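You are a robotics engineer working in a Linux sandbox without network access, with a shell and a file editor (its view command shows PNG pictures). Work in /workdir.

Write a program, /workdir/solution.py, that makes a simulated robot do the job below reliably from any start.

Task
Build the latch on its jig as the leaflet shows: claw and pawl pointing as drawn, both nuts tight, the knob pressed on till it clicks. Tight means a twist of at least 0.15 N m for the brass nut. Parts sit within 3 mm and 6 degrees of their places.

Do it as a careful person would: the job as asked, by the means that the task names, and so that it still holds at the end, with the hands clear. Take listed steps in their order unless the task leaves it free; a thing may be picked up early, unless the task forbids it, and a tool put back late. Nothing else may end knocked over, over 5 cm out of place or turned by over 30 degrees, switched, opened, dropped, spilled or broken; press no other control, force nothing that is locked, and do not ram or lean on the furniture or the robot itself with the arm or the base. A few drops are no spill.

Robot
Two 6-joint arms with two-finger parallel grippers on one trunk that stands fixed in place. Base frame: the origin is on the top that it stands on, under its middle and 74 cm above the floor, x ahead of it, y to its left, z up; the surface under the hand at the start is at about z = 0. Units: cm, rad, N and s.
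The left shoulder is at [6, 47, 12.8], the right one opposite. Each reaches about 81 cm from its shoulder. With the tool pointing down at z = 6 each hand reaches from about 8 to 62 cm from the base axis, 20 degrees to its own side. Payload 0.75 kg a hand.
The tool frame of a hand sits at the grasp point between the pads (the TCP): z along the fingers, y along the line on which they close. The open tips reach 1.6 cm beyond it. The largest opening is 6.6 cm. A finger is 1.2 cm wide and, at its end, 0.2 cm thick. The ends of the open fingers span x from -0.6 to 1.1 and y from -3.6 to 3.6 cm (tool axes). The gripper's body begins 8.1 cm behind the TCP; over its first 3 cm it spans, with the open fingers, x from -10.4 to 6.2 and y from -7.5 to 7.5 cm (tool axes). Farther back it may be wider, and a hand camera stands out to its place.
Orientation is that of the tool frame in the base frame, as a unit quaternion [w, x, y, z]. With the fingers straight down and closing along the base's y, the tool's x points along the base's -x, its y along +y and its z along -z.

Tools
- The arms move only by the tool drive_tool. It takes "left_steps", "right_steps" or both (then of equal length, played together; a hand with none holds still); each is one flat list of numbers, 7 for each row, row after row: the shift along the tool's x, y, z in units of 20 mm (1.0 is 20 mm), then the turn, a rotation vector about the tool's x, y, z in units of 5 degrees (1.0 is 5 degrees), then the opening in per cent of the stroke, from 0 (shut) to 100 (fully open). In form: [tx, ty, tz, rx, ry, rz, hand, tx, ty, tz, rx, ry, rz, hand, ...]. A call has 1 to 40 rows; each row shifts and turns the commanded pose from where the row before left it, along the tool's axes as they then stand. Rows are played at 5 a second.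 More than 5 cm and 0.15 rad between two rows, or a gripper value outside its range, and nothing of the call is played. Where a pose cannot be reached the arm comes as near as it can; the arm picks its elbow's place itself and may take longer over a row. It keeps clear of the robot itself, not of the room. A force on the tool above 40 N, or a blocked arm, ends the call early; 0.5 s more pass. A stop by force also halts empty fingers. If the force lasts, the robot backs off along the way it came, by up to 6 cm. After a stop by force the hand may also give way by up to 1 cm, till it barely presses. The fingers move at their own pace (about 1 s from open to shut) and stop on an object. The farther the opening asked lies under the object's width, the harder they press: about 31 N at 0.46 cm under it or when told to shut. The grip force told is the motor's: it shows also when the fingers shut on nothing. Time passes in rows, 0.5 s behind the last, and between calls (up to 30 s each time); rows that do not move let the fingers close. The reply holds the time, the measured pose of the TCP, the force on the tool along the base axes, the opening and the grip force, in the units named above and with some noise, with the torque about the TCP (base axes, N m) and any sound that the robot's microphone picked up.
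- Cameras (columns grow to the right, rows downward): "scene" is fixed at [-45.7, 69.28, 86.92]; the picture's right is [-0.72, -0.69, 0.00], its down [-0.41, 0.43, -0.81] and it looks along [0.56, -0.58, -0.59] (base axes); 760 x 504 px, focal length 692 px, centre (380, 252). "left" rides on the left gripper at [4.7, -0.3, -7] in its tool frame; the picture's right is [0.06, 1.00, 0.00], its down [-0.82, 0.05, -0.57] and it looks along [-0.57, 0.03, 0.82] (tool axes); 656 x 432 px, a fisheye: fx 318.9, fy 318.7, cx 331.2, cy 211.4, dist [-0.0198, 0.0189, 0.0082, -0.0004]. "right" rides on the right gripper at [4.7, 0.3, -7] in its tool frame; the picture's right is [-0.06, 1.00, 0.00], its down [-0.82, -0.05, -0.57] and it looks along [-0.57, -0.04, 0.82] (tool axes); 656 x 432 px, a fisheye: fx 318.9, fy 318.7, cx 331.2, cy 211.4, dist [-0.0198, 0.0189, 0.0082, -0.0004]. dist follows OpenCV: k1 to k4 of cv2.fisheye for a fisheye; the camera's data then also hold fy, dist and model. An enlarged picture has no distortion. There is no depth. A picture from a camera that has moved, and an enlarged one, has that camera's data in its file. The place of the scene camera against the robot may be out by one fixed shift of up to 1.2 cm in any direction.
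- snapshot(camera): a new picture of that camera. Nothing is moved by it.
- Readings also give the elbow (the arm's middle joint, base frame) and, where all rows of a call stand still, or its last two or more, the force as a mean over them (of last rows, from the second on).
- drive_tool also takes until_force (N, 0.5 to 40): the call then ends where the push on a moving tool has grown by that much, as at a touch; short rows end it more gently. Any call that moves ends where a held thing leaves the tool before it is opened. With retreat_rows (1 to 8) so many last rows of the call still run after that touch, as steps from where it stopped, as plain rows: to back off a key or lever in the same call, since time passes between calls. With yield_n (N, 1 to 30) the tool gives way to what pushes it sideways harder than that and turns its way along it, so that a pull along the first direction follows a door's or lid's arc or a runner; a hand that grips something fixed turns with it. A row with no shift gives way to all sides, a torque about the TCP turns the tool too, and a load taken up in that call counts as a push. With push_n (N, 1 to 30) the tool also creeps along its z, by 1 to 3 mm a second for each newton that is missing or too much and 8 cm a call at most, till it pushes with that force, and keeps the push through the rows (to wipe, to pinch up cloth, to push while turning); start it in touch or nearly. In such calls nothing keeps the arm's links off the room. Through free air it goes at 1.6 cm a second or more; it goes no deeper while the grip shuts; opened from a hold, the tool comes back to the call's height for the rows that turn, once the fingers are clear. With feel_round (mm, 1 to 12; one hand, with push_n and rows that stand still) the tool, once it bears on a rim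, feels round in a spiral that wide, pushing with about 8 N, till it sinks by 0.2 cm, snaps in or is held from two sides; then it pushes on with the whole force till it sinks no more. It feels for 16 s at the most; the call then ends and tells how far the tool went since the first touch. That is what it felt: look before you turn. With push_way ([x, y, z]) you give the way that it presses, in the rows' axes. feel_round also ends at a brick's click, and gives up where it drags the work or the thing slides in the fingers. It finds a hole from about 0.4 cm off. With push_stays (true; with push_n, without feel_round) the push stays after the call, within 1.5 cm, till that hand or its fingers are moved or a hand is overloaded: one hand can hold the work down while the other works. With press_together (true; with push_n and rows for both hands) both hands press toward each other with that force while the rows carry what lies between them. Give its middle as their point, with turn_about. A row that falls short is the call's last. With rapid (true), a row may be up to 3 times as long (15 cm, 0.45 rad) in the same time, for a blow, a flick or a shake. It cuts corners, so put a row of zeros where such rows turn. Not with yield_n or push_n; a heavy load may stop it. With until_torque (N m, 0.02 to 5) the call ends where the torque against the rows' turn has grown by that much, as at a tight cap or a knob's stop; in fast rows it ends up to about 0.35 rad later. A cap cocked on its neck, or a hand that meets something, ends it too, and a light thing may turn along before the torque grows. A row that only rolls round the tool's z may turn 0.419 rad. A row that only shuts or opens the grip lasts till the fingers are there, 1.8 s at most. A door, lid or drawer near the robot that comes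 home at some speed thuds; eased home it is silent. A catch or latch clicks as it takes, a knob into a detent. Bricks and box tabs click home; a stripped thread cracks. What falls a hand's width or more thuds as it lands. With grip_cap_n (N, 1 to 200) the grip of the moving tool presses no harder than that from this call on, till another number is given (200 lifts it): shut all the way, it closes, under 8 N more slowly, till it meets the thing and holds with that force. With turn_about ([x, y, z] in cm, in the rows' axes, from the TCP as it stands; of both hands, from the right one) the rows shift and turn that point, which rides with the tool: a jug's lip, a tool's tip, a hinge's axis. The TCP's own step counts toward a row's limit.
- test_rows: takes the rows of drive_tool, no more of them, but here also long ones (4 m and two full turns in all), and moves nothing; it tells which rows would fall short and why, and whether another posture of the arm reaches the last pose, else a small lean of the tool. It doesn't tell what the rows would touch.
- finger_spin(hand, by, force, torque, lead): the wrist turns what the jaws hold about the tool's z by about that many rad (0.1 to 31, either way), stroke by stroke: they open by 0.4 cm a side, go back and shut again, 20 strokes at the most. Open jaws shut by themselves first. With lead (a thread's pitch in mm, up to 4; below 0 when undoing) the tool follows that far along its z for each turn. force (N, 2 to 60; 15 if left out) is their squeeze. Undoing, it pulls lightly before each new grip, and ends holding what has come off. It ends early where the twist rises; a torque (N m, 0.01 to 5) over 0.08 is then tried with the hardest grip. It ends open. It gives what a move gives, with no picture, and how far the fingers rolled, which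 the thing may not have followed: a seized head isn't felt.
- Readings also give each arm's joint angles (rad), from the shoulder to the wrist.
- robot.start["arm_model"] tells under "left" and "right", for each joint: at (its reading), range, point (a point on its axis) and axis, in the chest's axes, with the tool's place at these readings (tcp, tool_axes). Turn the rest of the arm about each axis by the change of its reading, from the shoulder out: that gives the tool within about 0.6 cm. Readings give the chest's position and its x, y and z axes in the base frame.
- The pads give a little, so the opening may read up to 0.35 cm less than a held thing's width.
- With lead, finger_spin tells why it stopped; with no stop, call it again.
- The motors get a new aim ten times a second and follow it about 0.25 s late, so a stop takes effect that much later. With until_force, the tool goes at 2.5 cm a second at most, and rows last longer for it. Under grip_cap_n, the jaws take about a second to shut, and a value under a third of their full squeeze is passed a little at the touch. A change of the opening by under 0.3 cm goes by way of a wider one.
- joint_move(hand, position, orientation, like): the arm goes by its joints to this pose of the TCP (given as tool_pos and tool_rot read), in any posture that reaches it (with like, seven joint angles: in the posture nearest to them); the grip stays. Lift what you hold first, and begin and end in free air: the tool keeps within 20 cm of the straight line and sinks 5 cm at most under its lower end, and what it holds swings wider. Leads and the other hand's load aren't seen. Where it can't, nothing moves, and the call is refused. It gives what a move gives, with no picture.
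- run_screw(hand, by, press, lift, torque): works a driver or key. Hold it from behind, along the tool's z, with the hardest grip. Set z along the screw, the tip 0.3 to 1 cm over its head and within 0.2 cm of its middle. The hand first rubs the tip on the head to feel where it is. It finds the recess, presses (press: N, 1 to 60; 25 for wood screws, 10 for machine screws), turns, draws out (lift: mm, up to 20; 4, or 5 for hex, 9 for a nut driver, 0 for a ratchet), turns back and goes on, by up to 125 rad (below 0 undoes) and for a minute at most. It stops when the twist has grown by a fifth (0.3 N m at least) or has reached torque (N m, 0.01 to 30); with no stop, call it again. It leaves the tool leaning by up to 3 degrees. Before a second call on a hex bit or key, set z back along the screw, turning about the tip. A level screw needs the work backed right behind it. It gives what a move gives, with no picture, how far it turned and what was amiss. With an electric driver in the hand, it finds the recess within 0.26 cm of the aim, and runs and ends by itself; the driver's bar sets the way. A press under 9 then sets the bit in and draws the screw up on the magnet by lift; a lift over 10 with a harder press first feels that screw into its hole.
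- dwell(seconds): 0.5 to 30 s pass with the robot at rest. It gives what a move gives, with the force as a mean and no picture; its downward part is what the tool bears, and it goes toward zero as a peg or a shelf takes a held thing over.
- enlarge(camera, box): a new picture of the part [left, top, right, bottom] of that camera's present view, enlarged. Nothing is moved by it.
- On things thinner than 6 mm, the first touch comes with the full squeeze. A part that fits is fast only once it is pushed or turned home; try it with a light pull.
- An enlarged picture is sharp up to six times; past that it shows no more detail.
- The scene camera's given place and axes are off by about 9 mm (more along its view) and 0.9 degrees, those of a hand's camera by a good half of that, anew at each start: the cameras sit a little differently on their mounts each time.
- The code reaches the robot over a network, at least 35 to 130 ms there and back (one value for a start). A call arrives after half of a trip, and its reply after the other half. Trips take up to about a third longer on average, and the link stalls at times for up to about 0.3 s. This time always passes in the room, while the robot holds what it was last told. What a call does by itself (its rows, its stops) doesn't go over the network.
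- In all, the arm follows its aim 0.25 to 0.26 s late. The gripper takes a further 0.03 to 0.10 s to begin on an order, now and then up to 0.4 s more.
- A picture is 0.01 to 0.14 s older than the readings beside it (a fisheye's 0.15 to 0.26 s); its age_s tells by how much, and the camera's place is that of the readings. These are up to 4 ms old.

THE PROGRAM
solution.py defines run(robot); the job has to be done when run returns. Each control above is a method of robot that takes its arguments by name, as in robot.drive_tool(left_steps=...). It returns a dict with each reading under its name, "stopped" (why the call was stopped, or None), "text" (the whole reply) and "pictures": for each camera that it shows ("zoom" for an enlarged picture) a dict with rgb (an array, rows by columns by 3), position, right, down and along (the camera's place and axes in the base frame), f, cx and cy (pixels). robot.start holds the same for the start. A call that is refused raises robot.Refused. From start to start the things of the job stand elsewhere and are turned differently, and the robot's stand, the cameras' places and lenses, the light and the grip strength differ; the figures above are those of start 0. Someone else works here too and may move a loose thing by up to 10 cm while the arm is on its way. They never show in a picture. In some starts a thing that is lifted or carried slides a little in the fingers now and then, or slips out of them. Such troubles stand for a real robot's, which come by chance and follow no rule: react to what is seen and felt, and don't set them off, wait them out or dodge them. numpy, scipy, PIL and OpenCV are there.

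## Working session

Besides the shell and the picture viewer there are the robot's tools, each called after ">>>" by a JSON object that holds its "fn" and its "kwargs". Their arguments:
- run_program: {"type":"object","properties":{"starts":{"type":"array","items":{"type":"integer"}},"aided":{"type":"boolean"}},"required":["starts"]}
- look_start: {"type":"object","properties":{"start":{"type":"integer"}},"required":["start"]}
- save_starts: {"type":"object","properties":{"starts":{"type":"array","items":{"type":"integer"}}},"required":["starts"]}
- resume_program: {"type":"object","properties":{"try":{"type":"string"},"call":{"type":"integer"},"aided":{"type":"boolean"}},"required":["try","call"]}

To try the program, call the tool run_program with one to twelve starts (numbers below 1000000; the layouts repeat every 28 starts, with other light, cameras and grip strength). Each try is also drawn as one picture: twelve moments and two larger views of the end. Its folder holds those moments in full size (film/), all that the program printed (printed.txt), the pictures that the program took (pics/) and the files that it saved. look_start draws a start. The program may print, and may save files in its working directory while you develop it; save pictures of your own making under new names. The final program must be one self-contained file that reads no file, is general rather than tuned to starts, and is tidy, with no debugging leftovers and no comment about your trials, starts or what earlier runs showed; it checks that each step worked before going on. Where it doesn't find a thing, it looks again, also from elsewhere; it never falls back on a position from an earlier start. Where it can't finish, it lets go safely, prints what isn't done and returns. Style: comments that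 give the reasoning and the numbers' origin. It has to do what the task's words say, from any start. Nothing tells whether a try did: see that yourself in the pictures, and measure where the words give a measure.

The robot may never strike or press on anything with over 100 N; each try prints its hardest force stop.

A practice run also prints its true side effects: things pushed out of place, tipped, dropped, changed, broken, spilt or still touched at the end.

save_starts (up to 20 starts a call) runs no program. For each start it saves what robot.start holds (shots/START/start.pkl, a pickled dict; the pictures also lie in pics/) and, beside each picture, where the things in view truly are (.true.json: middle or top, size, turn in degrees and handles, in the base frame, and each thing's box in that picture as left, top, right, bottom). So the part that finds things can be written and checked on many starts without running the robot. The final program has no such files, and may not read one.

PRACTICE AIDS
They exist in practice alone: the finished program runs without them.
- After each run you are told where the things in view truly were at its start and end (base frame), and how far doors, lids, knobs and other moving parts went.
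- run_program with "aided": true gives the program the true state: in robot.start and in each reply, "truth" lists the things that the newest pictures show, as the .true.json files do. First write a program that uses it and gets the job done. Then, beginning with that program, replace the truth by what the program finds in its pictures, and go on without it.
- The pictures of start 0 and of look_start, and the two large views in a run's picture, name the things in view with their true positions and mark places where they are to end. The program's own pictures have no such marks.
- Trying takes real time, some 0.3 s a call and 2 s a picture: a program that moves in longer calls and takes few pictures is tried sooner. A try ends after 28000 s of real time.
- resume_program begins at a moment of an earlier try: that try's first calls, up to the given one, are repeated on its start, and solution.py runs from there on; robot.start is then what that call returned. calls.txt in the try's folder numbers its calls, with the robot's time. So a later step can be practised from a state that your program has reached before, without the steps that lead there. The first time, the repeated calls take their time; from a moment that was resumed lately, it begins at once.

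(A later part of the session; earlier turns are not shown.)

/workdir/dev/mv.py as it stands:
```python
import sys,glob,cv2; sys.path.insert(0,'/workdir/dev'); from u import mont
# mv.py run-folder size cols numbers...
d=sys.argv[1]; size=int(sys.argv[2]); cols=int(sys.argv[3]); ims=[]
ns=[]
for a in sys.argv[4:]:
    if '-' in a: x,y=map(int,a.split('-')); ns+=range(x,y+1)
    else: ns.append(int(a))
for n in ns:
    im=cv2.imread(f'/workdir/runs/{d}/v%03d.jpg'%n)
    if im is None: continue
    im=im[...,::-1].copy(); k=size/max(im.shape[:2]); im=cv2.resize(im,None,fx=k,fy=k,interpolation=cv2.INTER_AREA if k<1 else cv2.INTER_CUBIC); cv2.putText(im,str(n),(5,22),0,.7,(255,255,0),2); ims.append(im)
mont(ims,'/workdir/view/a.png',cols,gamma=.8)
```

```bash
cd /workdir; ls -d runs/016*; ls runs/016_start6 2>/dev/null| head -3; for s in 12 3 10; do echo == $s; grep -E "PLAN|RELAY|FITTED|heights|grip|NO|!|down|CHECK" runs/016_start$s/log.txt | cut -c1-110 | awk '/down/{printf "%s", " |" substr($0,12,27); next} {print}' ; done | cut -c1-260 | sed 's/  */ /g'
```

```text
runs/016_start10
runs/016_start12
runs/016_start17
runs/016_start26
runs/016_start3
runs/016_start6
cp_bearings.pkl
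cp_left_bolt.pkl
cp_right_bolt.pkl
== 12
 92 CHECKPOINT bearings call 33
 92 PLAN left bolt right 0.79 0.11 0.10
 115 grip bolt 9.40 10.80 [-0.43 0.19 -0.56 -0. -0. -0.01]
 |2.89 [-0.49 -0.63 1.32] [1 |0.00 [-0.5 -0.7 0.8] [0.3 140 heights [-0.18]
 144 FITTED left bolt True [ 0.32 -0.05 -0.43 0.67 -1.2 0.48]
 144 CHECKPOINT left bolt call 80
 144 PLAN right bolt right 1.17 0.11 0.03
 163 grip bolt 9.50 10.80 [-0.44 0.27 1.14 0. -0. -0. ]
 |2.90 [2.22 1.19 4.44] [-1.7 209 heights [10.03]
 |2.96 [-0.1 -0.92 0.12] [1 |0.00 [ 0.27 -0.54 0.18] [ 222 heights [0.02]
 227 FITTED right bolt True [ 0.1 0.43 -0.79 -0.04 0.22 0.43]
 227 CHECKPOINT right bolt call 148
 227 PLAN bracket right 0.65 0.11 0.10
 253 grip bracket 2.50 2.40 [-0.79 -1.21 1.4 0. -0. -0. ]
 274 v42 r bolt NO sup 0.81 shown 0.08 sur 0 [-0.05 -0.14 0.35] [-0.05 0.02 0.03] 
 |23.10 [0.99 1.72 3.22] [1.1 286 heights [28.55 28.29]
 294 v46 r bolt NO sup 0.54 shown 0.06 sur 0 [-0.04 0.02 -0.02] [-0.01 0. 0.01] 
 |23.10 [0.46 0.18 3.32] [ 0. 302 heights [28.44 28.31]
 310 v49 r bolt NO sup 0.65 shown 0.09 sur 0 [ 0.06 -0.01 0.16] [-0. 0.01 -0.01] 
 |23.10 [-0.55 1.06 -0.39] [ |17.33 [-0.11 1.34 3.69] [ 321 heights [24.47 24.07]
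 328 FITTED bracket True [ 0.68 -0.37 0.67 0.8 -0.04 1.13]
 328 CHECKPOINT bracket call 203
 328 PLAN pawl right 1.70 0.11 0.11
 355 grip pawl 20.70 20.50 [ 1.29 -0.01 -0.51 -0. 0. -0. ]
 |20.20 [0.06 0.93 4.16] [-0. 380 heights [28.75]
 |20.20 [ 0.47 -0.26 -1.23] [ |15.15 [ 1.41 0.64 -0.2 ] [ |10.10 [ 1.16 0.61 -0.61] [ |5.05 [ 0.43 -0.46 -0.78] [0 |0.00 [ 0.68 -0.06 0.15] [1 404 heights [-0.17]
 411 FITTED pawl True [ 0.69 0.15 -0.21 -0.28 -0.92 -0.27]
 411 CHECKPOINT pawl call 252
 411 PLAN claw right 1.40 0.00 0.11
 436 grip claw 32.80 33.80 [ 0.18 -0.33 0.1 -0. 0. 0. ]
 |20.20 [1.93 2.07 2.89] [0.3 |15.15 [1.34 1.58 2.33] [ 0. |10.10 [1.04 1.18 0.86] [0.8 |5.05 [0.74 0.98 1.9 ] [ 0.1 |0.00 [0.62 0.85 0.65] [-0.5 484 heights [0.65]
 490 FITTED claw True [ 0.23 0.4 0.35 0.37 -0.04 -0.06]
 490 CHECKPOINT claw call 295
 490 PLAN strap right 1.94 0.00 0.10
 514 grip strap 18.00 19.00 [-0.19 -1.19 0.19 0.01 0. 0. ]
 |8.80 [0.5 0.02 1.16] [1. |4.40 [-0.01 -0.48 2.06] [0 |0.00 [-0.2 0.41 0.45] [0 554 heights [2.17 2.44]
 560 FITTED strap True [ 0.53 -0.84 0.19 0.32 0.24 0.25]
 560 CHECKPOINT strap call 333
== 3
 94 CHECKPOINT bearings call 33
 94 PLAN left bolt right 0.95 0.11 0.08
 126 grip bolt 9.60 10.80 [-0.85 0.24 0.8 -0. 0. -0. ]
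 |2.91 [0.09 0.18 0.07] [0.4 |0.00 [0.51 0.06 0.58] [0.8 166 heights [-0.12]
 170 FITTED left bolt True [-0.17 -0.01 -0.81 0.39 0.74 0.06]
 170 CHECKPOINT left bolt call 111
 170 PLAN right bolt right 0.81 0.11 0.17
 191 grip bolt 9.50 10.80 [ 0.44 0.23 0.53 -0. 0. -0. ]
 |2.91 [0.03 0.46 0.26] [0. |0.00 [-0.04 0.35 0.5 ] [0 235 heights [0.33]
 240 FITTED right bolt True [-0.1 -0.43 -0.14 -0.63 -0.28 -0.16]
 240 CHECKPOINT right bolt call 167
 240 PLAN bracket right 1.13 0.44 0.20
 264 grip bracket 2.80 2.40 [-0.48 0.25 2.29 0. -0. 0. ]
 |23.10 [-1.06 1.34 0.62] [ |17.33 [-1.73 0.78 -0.96] [ |11.55 [-0.32 0.77 1.19] [ |5.78 [-0.49 0.18 -0.93] [- |0.00 [0.57 0.66 0.65] [1.2 302 heights [-0.11 -0.26]
 307 FITTED bracket True [-0.35 -0.19 -0.31 -0.38 0.1 0.73]
 307 CHECKPOINT bracket call 208
 307 PLAN pawl right 0.69 0.00 0.23
 331 grip pawl 20.70 20.50 [ 0.44 0.67 -0.07 -0. 0. -0. ]
 |20.20 [0.57 0.21 1.48] [0.2 |15.15 [ 0.34 -0.43 0.18] [ |10.10 [0.77 0.54 0.35] [0.9 |5.05 [ 0.15 -0.01 0.34] [0 |0.00 [0.27 0.2 1.02] [0.9 365 heights [1.]
 372 FITTED pawl True [ 0.36 -1.01 0.84 -0.43 0.74 0.76]
 372 CHECKPOINT pawl call 243
 372 RELAY claw right 2.83 1.00 [172.4 -1.5 0. ]
 480 grip claw 32.70 33.80 [-0.18 0.07 -2.94 0. 0. -0. ]
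 503 PLAN claw right 1.56 0.25 0.23
 527 grip claw 33.20 33.80 [ 0.1 -0.01 -0.85 -0. 0. 0. ]
 536 v62 r bolt NO sup 0.52 shown 0.15 sur 0 [ 0.01 -0.16 0.55] [ 0.01 0.02 -0.02] 
 541 v63 r bolt NO sup 0.56 shown 0.11 sur 0 [-0.02 -0.12 0.4 ] [0.01 0.01 0. ] 
 |20.17 [-0.26 0.1 0.84] [ |15.13 [-0.03 -0.68 -1.07] [ |10.09 [ 0.37 -0.43 0.01] [ |5.04 [0.57 0.16 0.69] [0.6 |0.00 [0.49 0.34 0.88] [1.1 557 heights [1.02]
 564 FITTED claw True [ 0.62 -0.19 -0.05 -0.42 -0.09 0.52]
 564 CHECKPOINT claw call 501
 564 PLAN strap right 1.51 0.00 0.29
 589 grip strap 18.00 19.00 [-0.1 0.78 1.76 -0. -0. -0.01]
 |8.80 [-0.06 0.06 1.52] [ |4.40 [0.64 0.02 0.76] [-0.3 |0.00 [0.45 0.09 1.29] [0.6 616 heights [4.51 4.29]
 622 FITTED strap True [-0.96 0.38 0.19 0.09 0.37 0.21]
 622 CHECKPOINT strap call 530
== 10
 92 CHECKPOINT bearings call 31
 92 PLAN left bolt right 0.98 0.11 0.03
 115 grip bolt 9.60 10.80 [ 0.75 0.34 -0.61 0. 0. -0. ]
 |2.90 [-0.54 1.6 9.42] [- 157 heights [14.78]
 |2.92 [-0.24 0.3 7.37] [ 187 heights [14.5]
 |2.92 [-0.07 0.05 4.34] [ 240 heights [7.6]
 |2.93 [0.98 0.38 6.85] [ 0.7 292 heights [11.72]
 |2.93 [0.74 0.81 1.4 ] [2.1 |0.00 [0.5 0.67 1.17] [0.3 321 heights [1.12]
 326 FITTED left bolt True [-0.63 0.18 0.01 0.16 -0.17 -1.46]
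 326 CHECKPOINT left bolt call 237
 326 PLAN right bolt right 1.55 0.44 0.12
 356 grip bolt 9.10 10.80 [-0.3 0.03 1.19 -0. -0. -0. ]
 |2.89 [0.56 0.26 4.5 ] [-2.2 386 heights [7.11]
 |2.91 [1.25 2.3 4.84] [-1.5 403 heights [7.74]
 |2.94 [0.79 2.59 4.99] [-3.1 456 heights [9.32]
 |2.97 [0.11 2.06 4.51] [-1.4 509 heights [8.22]
 |2.97 [1.21 0.62 1.83] [0.5 |0.00 [0.91 0.86 1.93] [1.2 564 heights [2.01]
 570 FITTED right bolt True [-0.16 -0.16 -0.1 -0.75 -0.23 -0.49]
 570 CHECKPOINT right bolt call 399
 570 PLAN bracket right 1.53 0.11 5.95
 600 grip bracket 2.60 2.40 [-0.05 -1.94 0.35 0. 0.01 -0. ]
 625 v97 r bolt NO sup 0.73 shown 0.08 sur 0 [-0.13 0.05 -0.87] [-0.01 0.02 -0.01] 
 |17.10 [1.39 0.27 2.72] [0.9 |11.40 [1.08 0.6 2.67] [1. |5.70 [0.78 1.07 0.41] [ 0.1 |0.00 [1.14 0.79 1.11] [1.3 640 heights [4.63 6.15]
 646 FITTED bracket True [ 0.36 -0.99 0.45 -0.22 0.26 0.82]
 646 CHECKPOINT bracket call 431
 646 PLAN pawl right 3.73 1.00 0.09
 669 grip pawl 21.00 20.50 [ 0.31 -0.82 -0.28 -0. 0. 0. ]
 686 v103 r jig NO sup 0.96 shown 0.12 sur 1 [-0.17 0.04 0.4 ] [ 0.02 0.06 -0.08] 
 |20.22 [ 0.36 -0.46 0.58] [ |15.16 [ 0.54 -0.79 0.04] [ |10.11 [ 0.65 -0.07 1.02] [ |5.05 [ 0.24 -0.12 0.39] [0 |0.00 [-0.2 -0.07 0.62] [0 718 heights [0.04]
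 723 FITTED pawl True [ 1.06 -1.54 1.14 -0.46 -0.37 1.07]
 723 CHECKPOINT pawl call 472
 723 PLAN claw right 1.13 0.11 0.16
 742 v110 r claw NO sup 0.14 shown 1.00 sur 0 [ 0.01 -0.01 -0.01] [-0. -0. 0.01] 
 self.pick(thing, plan.arm, plan.grip)
```

```bash
cd /workdir; for s in 6 17 26 12 3 10; do echo == $s; ls -l --time-style=+%T runs/016_start$s | grep -E "cp_|log.txt|printed|calls" | awk '{printf "%s %s; ", $6, $7}'; echo; tail -2 runs/016_start$s/log.txt | cut -c1-200; done; free -m; dmesg 2>/dev/null | tail -3; du -sh runs; df -h /workdir | tail -1
```

```text
== 6
17:23:19 cp_bearings.pkl; 17:24:05 cp_left_bolt.pkl; 17:24:51 cp_right_bolt.pkl; 17:25:39 log.txt; 17:21:53 printed.txt; 
  245 down 11.55 [ 1.05 -0.21  1.82] [1.2 0.8 1. ]
  247 down 5.77 [ 0.86 -0.5   0.81] [ 0.2 -0.1 -0.5]
== 17
17:23:09 cp_bearings.pkl; 17:24:50 cp_left_bolt.pkl; 17:25:34 log.txt; 17:21:53 printed.txt; 
  233 creep 7 [ 1.45 -0.03 -0.62]
  233   v37 r jig ok sup 0.88 shown 0.44 sur 4 [-0.28 -0.14 -0.37] [-0.11  0.1   0.03] post 0.79
== 26
17:23:32 cp_bearings.pkl; 17:24:33 cp_left_bolt.pkl; 17:25:34 log.txt; 17:22:04 printed.txt; 
  247 creep 7 [-0.08 -0.97 -0.43]
  247   v38 l jig ok sup 0.86 shown 0.48 sur 1 [ 0.01  0.02 -0.05] [-0.06 -0.09 -0.06] post 0.87
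== 12
00:00:00 calls.txt; 17:23:26 cp_bearings.pkl; 17:41:09 cp_bracket.pkl; 17:44:56 cp_claw.pkl; 17:24:11 cp_left_bolt.pkl; 17:43:02 cp_pawl.pkl; 17:25:29 cp_right_bolt.pkl; 17:46:16 cp_strap.pkl; 17:46:16 log.txt; 17:21:52 printed.txt; 
  560 FITTED strap True [ 0.53 -0.84  0.19  0.32  0.24  0.25]
  560 CHECKPOINT strap call 333
== 3
00:00:00 calls.txt; 17:23:19 cp_bearings.pkl; 17:40:13 cp_bracket.pkl; 17:46:01 cp_claw.pkl; 17:24:28 cp_left_bolt.pkl; 17:41:42 cp_pawl.pkl; 17:25:27 cp_right_bolt.pkl; 17:47:08 cp_strap.pkl; 17:47:08 log.txt; 17:21:51 printed.txt; 
  622 FITTED strap True [-0.96  0.38  0.19  0.09  0.37  0.21]
  622 CHECKPOINT strap call 530
== 10
00:00:00 calls.txt; 17:23:36 cp_bearings.pkl; 17:48:03 cp_bracket.pkl; 17:41:11 cp_left_bolt.pkl; 17:49:41 cp_pawl.pkl; 17:46:29 cp_right_bolt.pkl; 17:49:59 log.txt; 17:49:59 printed.txt; 
<run_path>.Missing: the claw is not where it was

               total        used        free      shared  buff/cache   available
Mem:            3987         370        3583          13         271        3616
Swap:              0           0           0
879M	runs
/dev/vda        252G  2.5G   79G   4% /
```

```bash
cd /workdir; awk '$1>=110 && $1<=245' runs/016_start10/log.txt | cut -c1-120 | grep -v miss | sed 's/  */ /g' | awk '/creep/{printf "%s", " |" $3 ":" $4 " " $5 " " $6 " " $7; next} {print}' | cut -c1-330
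```

```text
 |13:[0.5 0.87 0.76]  |8:[0.12 0.38 0.79]  |4:[-0.45 -0.06 -0.49]  115 grip bolt 9.60 10.80 [ 0.75 0.34 -0.61 0. 0. -0. ]
 118 v15 r bolt ok sup 0.98 shown 0.62 sur 1 [ 0.21 0.47 -0.16] [ 0.29 -0.53 0.93] post 0.97
 118 load bolt 9.60 [-0.19 0.47 0.05] [-0.14 -0.53 -0.96]
 121 v16 r jig ok sup 0.96 shown 0.61 sur 1 [-0.48 -0.11 -0.06] [-0.08 0.23 0.03] post 0.96
 121 v16 r bolt ok sup 0.97 shown 0.62 sur 1 [-0.2 -0.04 -0.24] [-0.3 0.01 0.31] post 0.95
 121 load bolt 9.60 [ 0.14 -0.09 0.21] [ 0.3 -0.1 -0.26]
 |9:[ 0.62 -0.59 0.14] |7:[ 0.39 -0.82 1.37] 124 v17 r jig ok sup 0.97 shown 0.58 sur 2 [0.1 0.22 0.11] [ 0.04 0.09 -0. ] post 0.95
 124 v17 r bolt ok sup 0.94 shown 0.62 sur 1 [ 0.23 0.26 -0.03] [-0.01 0.04 -0.05] post 0.95
 124 load bolt 9.60 [-0.13 0.27 -0.04] [-0.02 0.02 0.05]
 |5:[ 0.47 -0.45 -0.23] |3.50:[0.81 0.61 1.22]  |2.50:[0.8 0.83 2.2 ] |1.50:[0.67 0.82 3.08]  130 v18 r jig ok sup 0.95 shown 0.60 sur 1 [-0.04 -0.07 0.18] [-0.06 0.08 0.03] post 0.93
 130 v18 r bolt ok sup 0.62 shown 0.56 sur 3 [-0.66 -0.09 -0.17] [ 0.12 0.09 -0.37] post 0.61
 130 load bolt 6.20 [ 0.52 -0.27 0.27] [-0.17 0.12 0.34]
 |9:[-0.34 0.15 -2.43]  |7:[-0.23 0.7 -1.57]  133 v19 r jig ok sup 0.95 shown 0.60 sur 2 [0.18 0.03 0.06] [ 0.02 0.06 -0. ] post 0.92
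 133 v19 r bolt ok sup 0.74 shown 0.57 sur 3 [-0.6 0.11 -0.24] [ 0.57 -0.37 0.03] post 0.71
 133 load bolt 6.20 [ 0.53 -0.07 0.31] [-0.64 -0.2 -0.16]
 |5:[-1.08 0.13 -0.24]  |3.50:[-1.02 0.23 0.77]  |2.50:[-0.57 0.29 1.57]  |1.50:[-0.51 0.29 2.48]  139 v20 r jig ok sup 0.96 shown 0.58 sur 0 [0.08 0.02 0.04] [-0.04 0.03 -0.01] post 0.96
 139 v20 r bolt ok sup 0.79 shown 0.62 sur 7 [-0.89 0.62 -0.16] [ 0.39 -0.78 0.43] post 0.77
 139 load bolt 6.20 [0.9 0.31 0.37] [-0.5 -0.62 -0.52]
 |9:[-1.15 0.94 -0.18]  |7:[-0.89 0.79 0.63]  141 v21 r jig ok sup 0.95 shown 0.56 sur 1 [-0.13 -0.06 -0.08] [-0.04 0.03 -0.01] post 0.94
 141 v21 r bolt ok sup 0.73 shown 0.63 sur 1 [-0.25 -0.13 0.34] [0.36 0.11 0.41] post 0.71
 141 load bolt 6.20 [ 0.18 -0.19 -0.13] [-0.22 0.19 -0.46]
 |5:[-1.21 0.83 -0.12]  |3.50:[-0.89 1.16 0.86]  |2.50:[-0.67 1.18 1.53]  |1.50:[-0.75 1.25 2.48]  147 v22 r jig ok sup 0.95 shown 0.56 sur 0 [ 0.06 -0.09 -0.05] [-0.04 0.02 -0. ] post 0.94
 147 v22 r bolt ok sup 0.76 shown 0.65 sur 7 [-1.04 0.02 -0.22] [-0.15 -1.16 -0.21] post 0.72
 147 load bolt 6.20 [ 0.88 -0.27 0.39] [-0.24 -1.12 0.2 ]
 |9:[-1.85 0.42 -1.94]  |7:[-1.66 0.36 -2.06]  150 v23 r jig ok sup 0.91 shown 0.54 sur 0 [ 0.07 -0.12 -0.09] [-0.03 0.04 0.03] post 0.90
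 150 v23 r bolt ok sup 0.79 shown 0.64 sur 3 [ 0.09 -0.11 -0.61] [ 0.43 -1.62 0.06] post 0.81
 150 load bolt 6.20 [-0.12 -0.07 0.28] [-0.85 -1.4 -0.2 ]
 |5:[-0.85 0.71 -0.51]  |3.50:[-0.77 0.74 0.88]  |2.50:[-0.67 0.84 1.88]  |1.50:[-0.66 1.14 2.68]  156 down 2.90 [-0.54 1.6 9.42] [-1.5 1.1 16.5]
 157 v24 r jig ok sup 0.89 shown 0.56 sur 1 [-0.08 -0.13 0.03] [-0.03 0.08 0.02] post 0.85
 157 v24 r bolt ok sup 0.84 shown 0.64 sur 2 [-0.29 0.05 -0.11] [ 0.05 -1.15 -0.43] post 0.85
 157 load bolt 6.20 [ 0.26 -0.03 0.11] [-0.48 -1.05 0.37]
 157 heights [14.78]
 160 v25 r jig ok sup 0.95 shown 0.57 sur 0 [ 0.08 -0.03 -0.05] [-0.02 0.07 0.01] post 0.95
 160 v25 r bolt ok sup 0.89 shown 0.58 sur 8 [ 0.86 -0.39 -0.62] [-0.37 -1.87 0.07] post 0.86
 160 load bolt 6.20 [-0.86 -0.11 0.02] [-0.18 -1.86 -0.03]
 |9:[0.91 0.59 1.68]  |7:[1.16 0.75 0.22]  162 v26 r jig ok sup 0.92 shown 0.58 sur 1 [0.17 0.08 0.01] [ 0.02 0.02 -0. ] post 0.92
 162 v26 r bolt ok sup 0.85 shown 0.56 sur 1 [ 0.21 0.03 -0.57] [-0.74 -0.2 0.13] post 0.80
 162 load bolt 6.20 [-0.24 0.1 0.26] [ 0.64 -0.4 0.08]
 |5:[ 1.11 0.29 -0.78] |3.50:[1.07 0.28 0.52]  |2.50:[1.18 0.22 1.53]  |1.50:[1.17 0.25 2.41]  168 v27 r jig ok sup 0.94 shown 0.58 sur 1 [-0.02 0.2 0.28] [ 0.02 0.09 -0. ] post 0.83
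 168 v27 r bolt ok sup 0.85 shown 0.57 sur 1 [-0.21 0.1 -0.45] [ 0.09 -0.79 0.38] post 0.84
 168 load bolt 6.50 [0.15 0.04 0.31] [-0.2 -0.73 -0.41]
 |9:[ 0.69 -0.38 -1.11] |7:[0.88 0.15 0.47]  171 v28 r jig ok sup 0.93 shown 0.58 sur 0 [-0.07 0.04 0.03] [-0. 0.09 0.01] post 0.94
 171 v28 r bolt ok sup 0.88 shown 0.54 sur 2 [ 0.31 -0.37 -0.58] [-0.48 0.1 0.26] post 0.84
 171 load bolt 6.40 [-0.42 -0.23 0.18] [ 0.52 -0.06 -0.1 ]
 |5:[ 0.87 -0.47 -1.13] |3.50:[ 0.96 -0.34 0.15] |2.50:[ 0.91 -0.21 0.95] |1.50:[ 0.82 -0.27 1.86] 177 v29 r jig ok sup 0.95 shown 0.58 sur 0 [ 0.01 -0.04 0.06] [-0.03 0.07 0.02] post 0.95
 177 v29 r bolt ok sup 0.83 shown 0.55 sur 1 [-0.03 -0.11 -0.85] [-0.42 0.02 0.07] post 0.79
 177 load bolt 6.60 [-0.11 -0.08 0.45] [ 0.4 -0.11 0.06]
 |9:[ 0.31 -0.61 -0.72] |7:[ 0.06 -0.79 -1.63] 180 v30 r jig ok sup 0.95 shown 0.57 sur 1 [0.09 0.16 0.17] [ 0.05 0.08 -0.02] post 0.95
 180 v30 r bolt ok sup 0.83 shown 0.54 sur 1 [ 0.08 0.1 -0.33] [-0.45 0.66 0.11] post 0.79
 180 load bolt 6.10 [-0.08 0.12 0.16] [0.62 0.48 0.06]
 |5:[-0.12 -0.91 -0.41]  |3.50:[-0.33 -0.82 -0.79]  |2.50:[-0.29 -0.75 0.11]  |1.50:[-0.29 -0.41 0.89]  186 down 2.92 [-0.24 0.3 7.37] [ 0.5 1.4 11.6]
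 187 v31 r jig ok sup 0.95 shown 0.55 sur 2 [ 0.03 -0.24 -0.18] [-0.08 0.06 0.05] post 0.95
 187 v31 r bolt ok sup 0.85 shown 0.53 sur 2 [ 0. -0.53 -0.29] [-0.08 0.05 -0.63] post 0.83
 187 load bolt 6.40 [-0.18 -0.48 0.11] [-0.1 0.04 0.62]
 187 heights [14.5]
 190 v32 r jig ok sup 0.95 shown 0.59 sur 0 [-0.07 0.1 0.14] [ 0.02 0.07 -0.02] post 0.94
 190 v32 r bolt ok sup 0.78 shown 0.55 sur 2 [-0.07 0.24 -0.45] [-0.99 -0.19 0.18] post 0.72
 190 load bolt 6.30 [0.06 0.21 0.28] [ 0.88 -0.46 0.11]
 |9:[-0.55 -0.62 -0.03]  |7:[-0.2 -0.47 -0.43]  193 v33 r jig ok sup 0.96 shown 0.56 sur 2 [-0.06 -0.26 -0.21] [-0.08 0.04 0.05] post 0.94
 193 v33 r bolt ok sup 0.82 shown 0.55 sur 2 [-0.14 0.05 -1.02] [-0.27 -0.76 0.05] post 0.78
 193 load bolt 6.30 [0.01 0. 0.59] [ 0.05 -0.79 -0.02]
 |5:[-0.82 -0.97 -1.51]  |3.50:[-0.65 -0.5 -1.88]  |2.50:[-0.55 -0.4 -0.88]  |1.50:[-0.51 0.22 0.19]  199 v34 r jig ok sup 0.96 shown 0.58 sur 0 [0.01 0.03 0.2 ] [-0.01 0.07 -0.03] post 0.94
 199 v34 r bolt ok sup 0.80 shown 0.51 sur 4 [ 0.61 -0.32 -0.52] [-0.24 -0.93 0.64] post 0.80
 199 load bolt 6.30 [-0.65 -0.12 0.03] [ 0.16 -0.95 -0.6 ]
 |9:[ 3.12 -0.28 1.6 |7:[2.67 0.96 2.8 ] 202 v35 r jig ok sup 0.97 shown 0.56 sur 0 [-0.09 0.04 0.02] [0. 0.08 0.01] post 0.97
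 202 v35 r bolt ok sup 0.79 shown 0.53 sur 1 [ 0.22 0.19 -0.9 ] [ 0.16 -0.27 0.45] post 0.78
 202 load bolt 6.30 [-0.25 0.23 0.39] [-0.07 -0.21 -0.5 ]
 |5:[2.69 1.03 4.27]  |3.50:[0.51 1.48 4.48]  |2.50:[0.51 1.46 5.48]  |1.50:[0.32 1.52 6.3 ] 208 v36 r jig ok sup 0.97 shown 0.57 sur 1 [0.11 0.17 0.05] [ 0.05 0.03 -0.03] post 0.97
 208 v36 r bolt ok sup 0.73 shown 0.52 sur 5 [ 0.65 -0.38 -0.69] [-1. -0.68 0.06] post 0.71
 208 load bolt 6.30 [-0.72 -0.15 0.07] [ 0.7 -0.94 0.22]
 |9:[-0.6 -0.5 -1.63]  |7:[-1.26 -0.48 -3.43]  210 v37 r jig ok sup 0.96 shown 0.52 sur 2 [-0.19 0.2 0.43] [0.06 0.07 0.02] post 0.82
 210 v37 r bolt ok sup 0.89 shown 0.50 sur 2 [ 0.39 0.12 -0.44] [ 0.59 -0.7 -0.33] post 0.89
 210 load bolt 6.30 [-0.35 0.22 0.07] [-0.83 -0.46 0.04]
 |5:[-0.6 -0.65 -5.8 ] |3.50:[-0.38 -0.68 -4.29]  |2.50:[-0.41 -0.58 -3.27]  |1.50:[-0.41 -0.58 -2.27]  216 v38 r jig ok sup 0.97 shown 0.54 sur 2 [ 0.29 -0.08 -0.11] [-0.02 0.01 -0. ] post 0.96
 216 v38 r bolt ok sup 0.82 shown 0.52 sur 1 [ 0.27 0.12 -0.66] [-0.3 -0.07 -0.1 ] post 0.82
 216 load bolt 6.30 [-0.29 0.2 0.25] [ 0.21 -0.15 0.19]
 |9:[-0.14 0.51 -0.95]  |7:[-0.23 0.2 -0.4 ] 219 v39 r jig ok sup 0.94 shown 0.54 sur 3 [-0.35 -0.04 0.21] [-0.03 0.07 0.01] post 0.87
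 219 v39 r bolt ok sup 0.93 shown 0.50 sur 3 [-0.63 -0.26 0.23] [ 0.21 -0.41 -0.02] post 0.90
 219 load bolt 6.30 [ 0.48 -0.42 0.1 ] [-0.3 -0.32 -0.09]
 |5:[-0.6 -0.59 0.75]  |3.50:[-0.03 0.14 1.45]  |2.50:[-0.03 -0.14 0.64]  239 down 2.92 [-0.07 0.05 4.34] [ 3.1 0.5 12.4]
 240 v40 r jig ok sup 0.97 shown 0.53 sur 2 [0.17 0.14 0.01] [ 0.06 0.02 -0.04] post 0.96
 240 v40 r bolt ok sup 0.87 shown 0.50 sur 2 [ 0.32 0.16 -0.67] [-0.68 -0.21 0.09] post 0.87
 240 load bolt 6.30 [-0.32 0.24 0.22] [ 0.56 -0.41 0.13]
 240 heights [7.6]
 244 v41 r jig ok sup 0.98 shown 0.52 sur 2 [ 0.22 -0.09 -0.16] [-0.01 0.02 0.01] post 0.96
 244 v41 r bolt ok sup 0.91 shown 0.48 sur 3 [ 0.44 -0.05 -0.75] [ 0.53 -1.28 0.42] post 0.90
 244 load bolt 6.30 [-0.5 0.08 0.19] [-0.67 -1.03 -0.71]
```

```bash
cd /workdir; python3 dev/mv.py 016_start10 560 3 15 17 18 24 40 110
```

```text
(no output)
```

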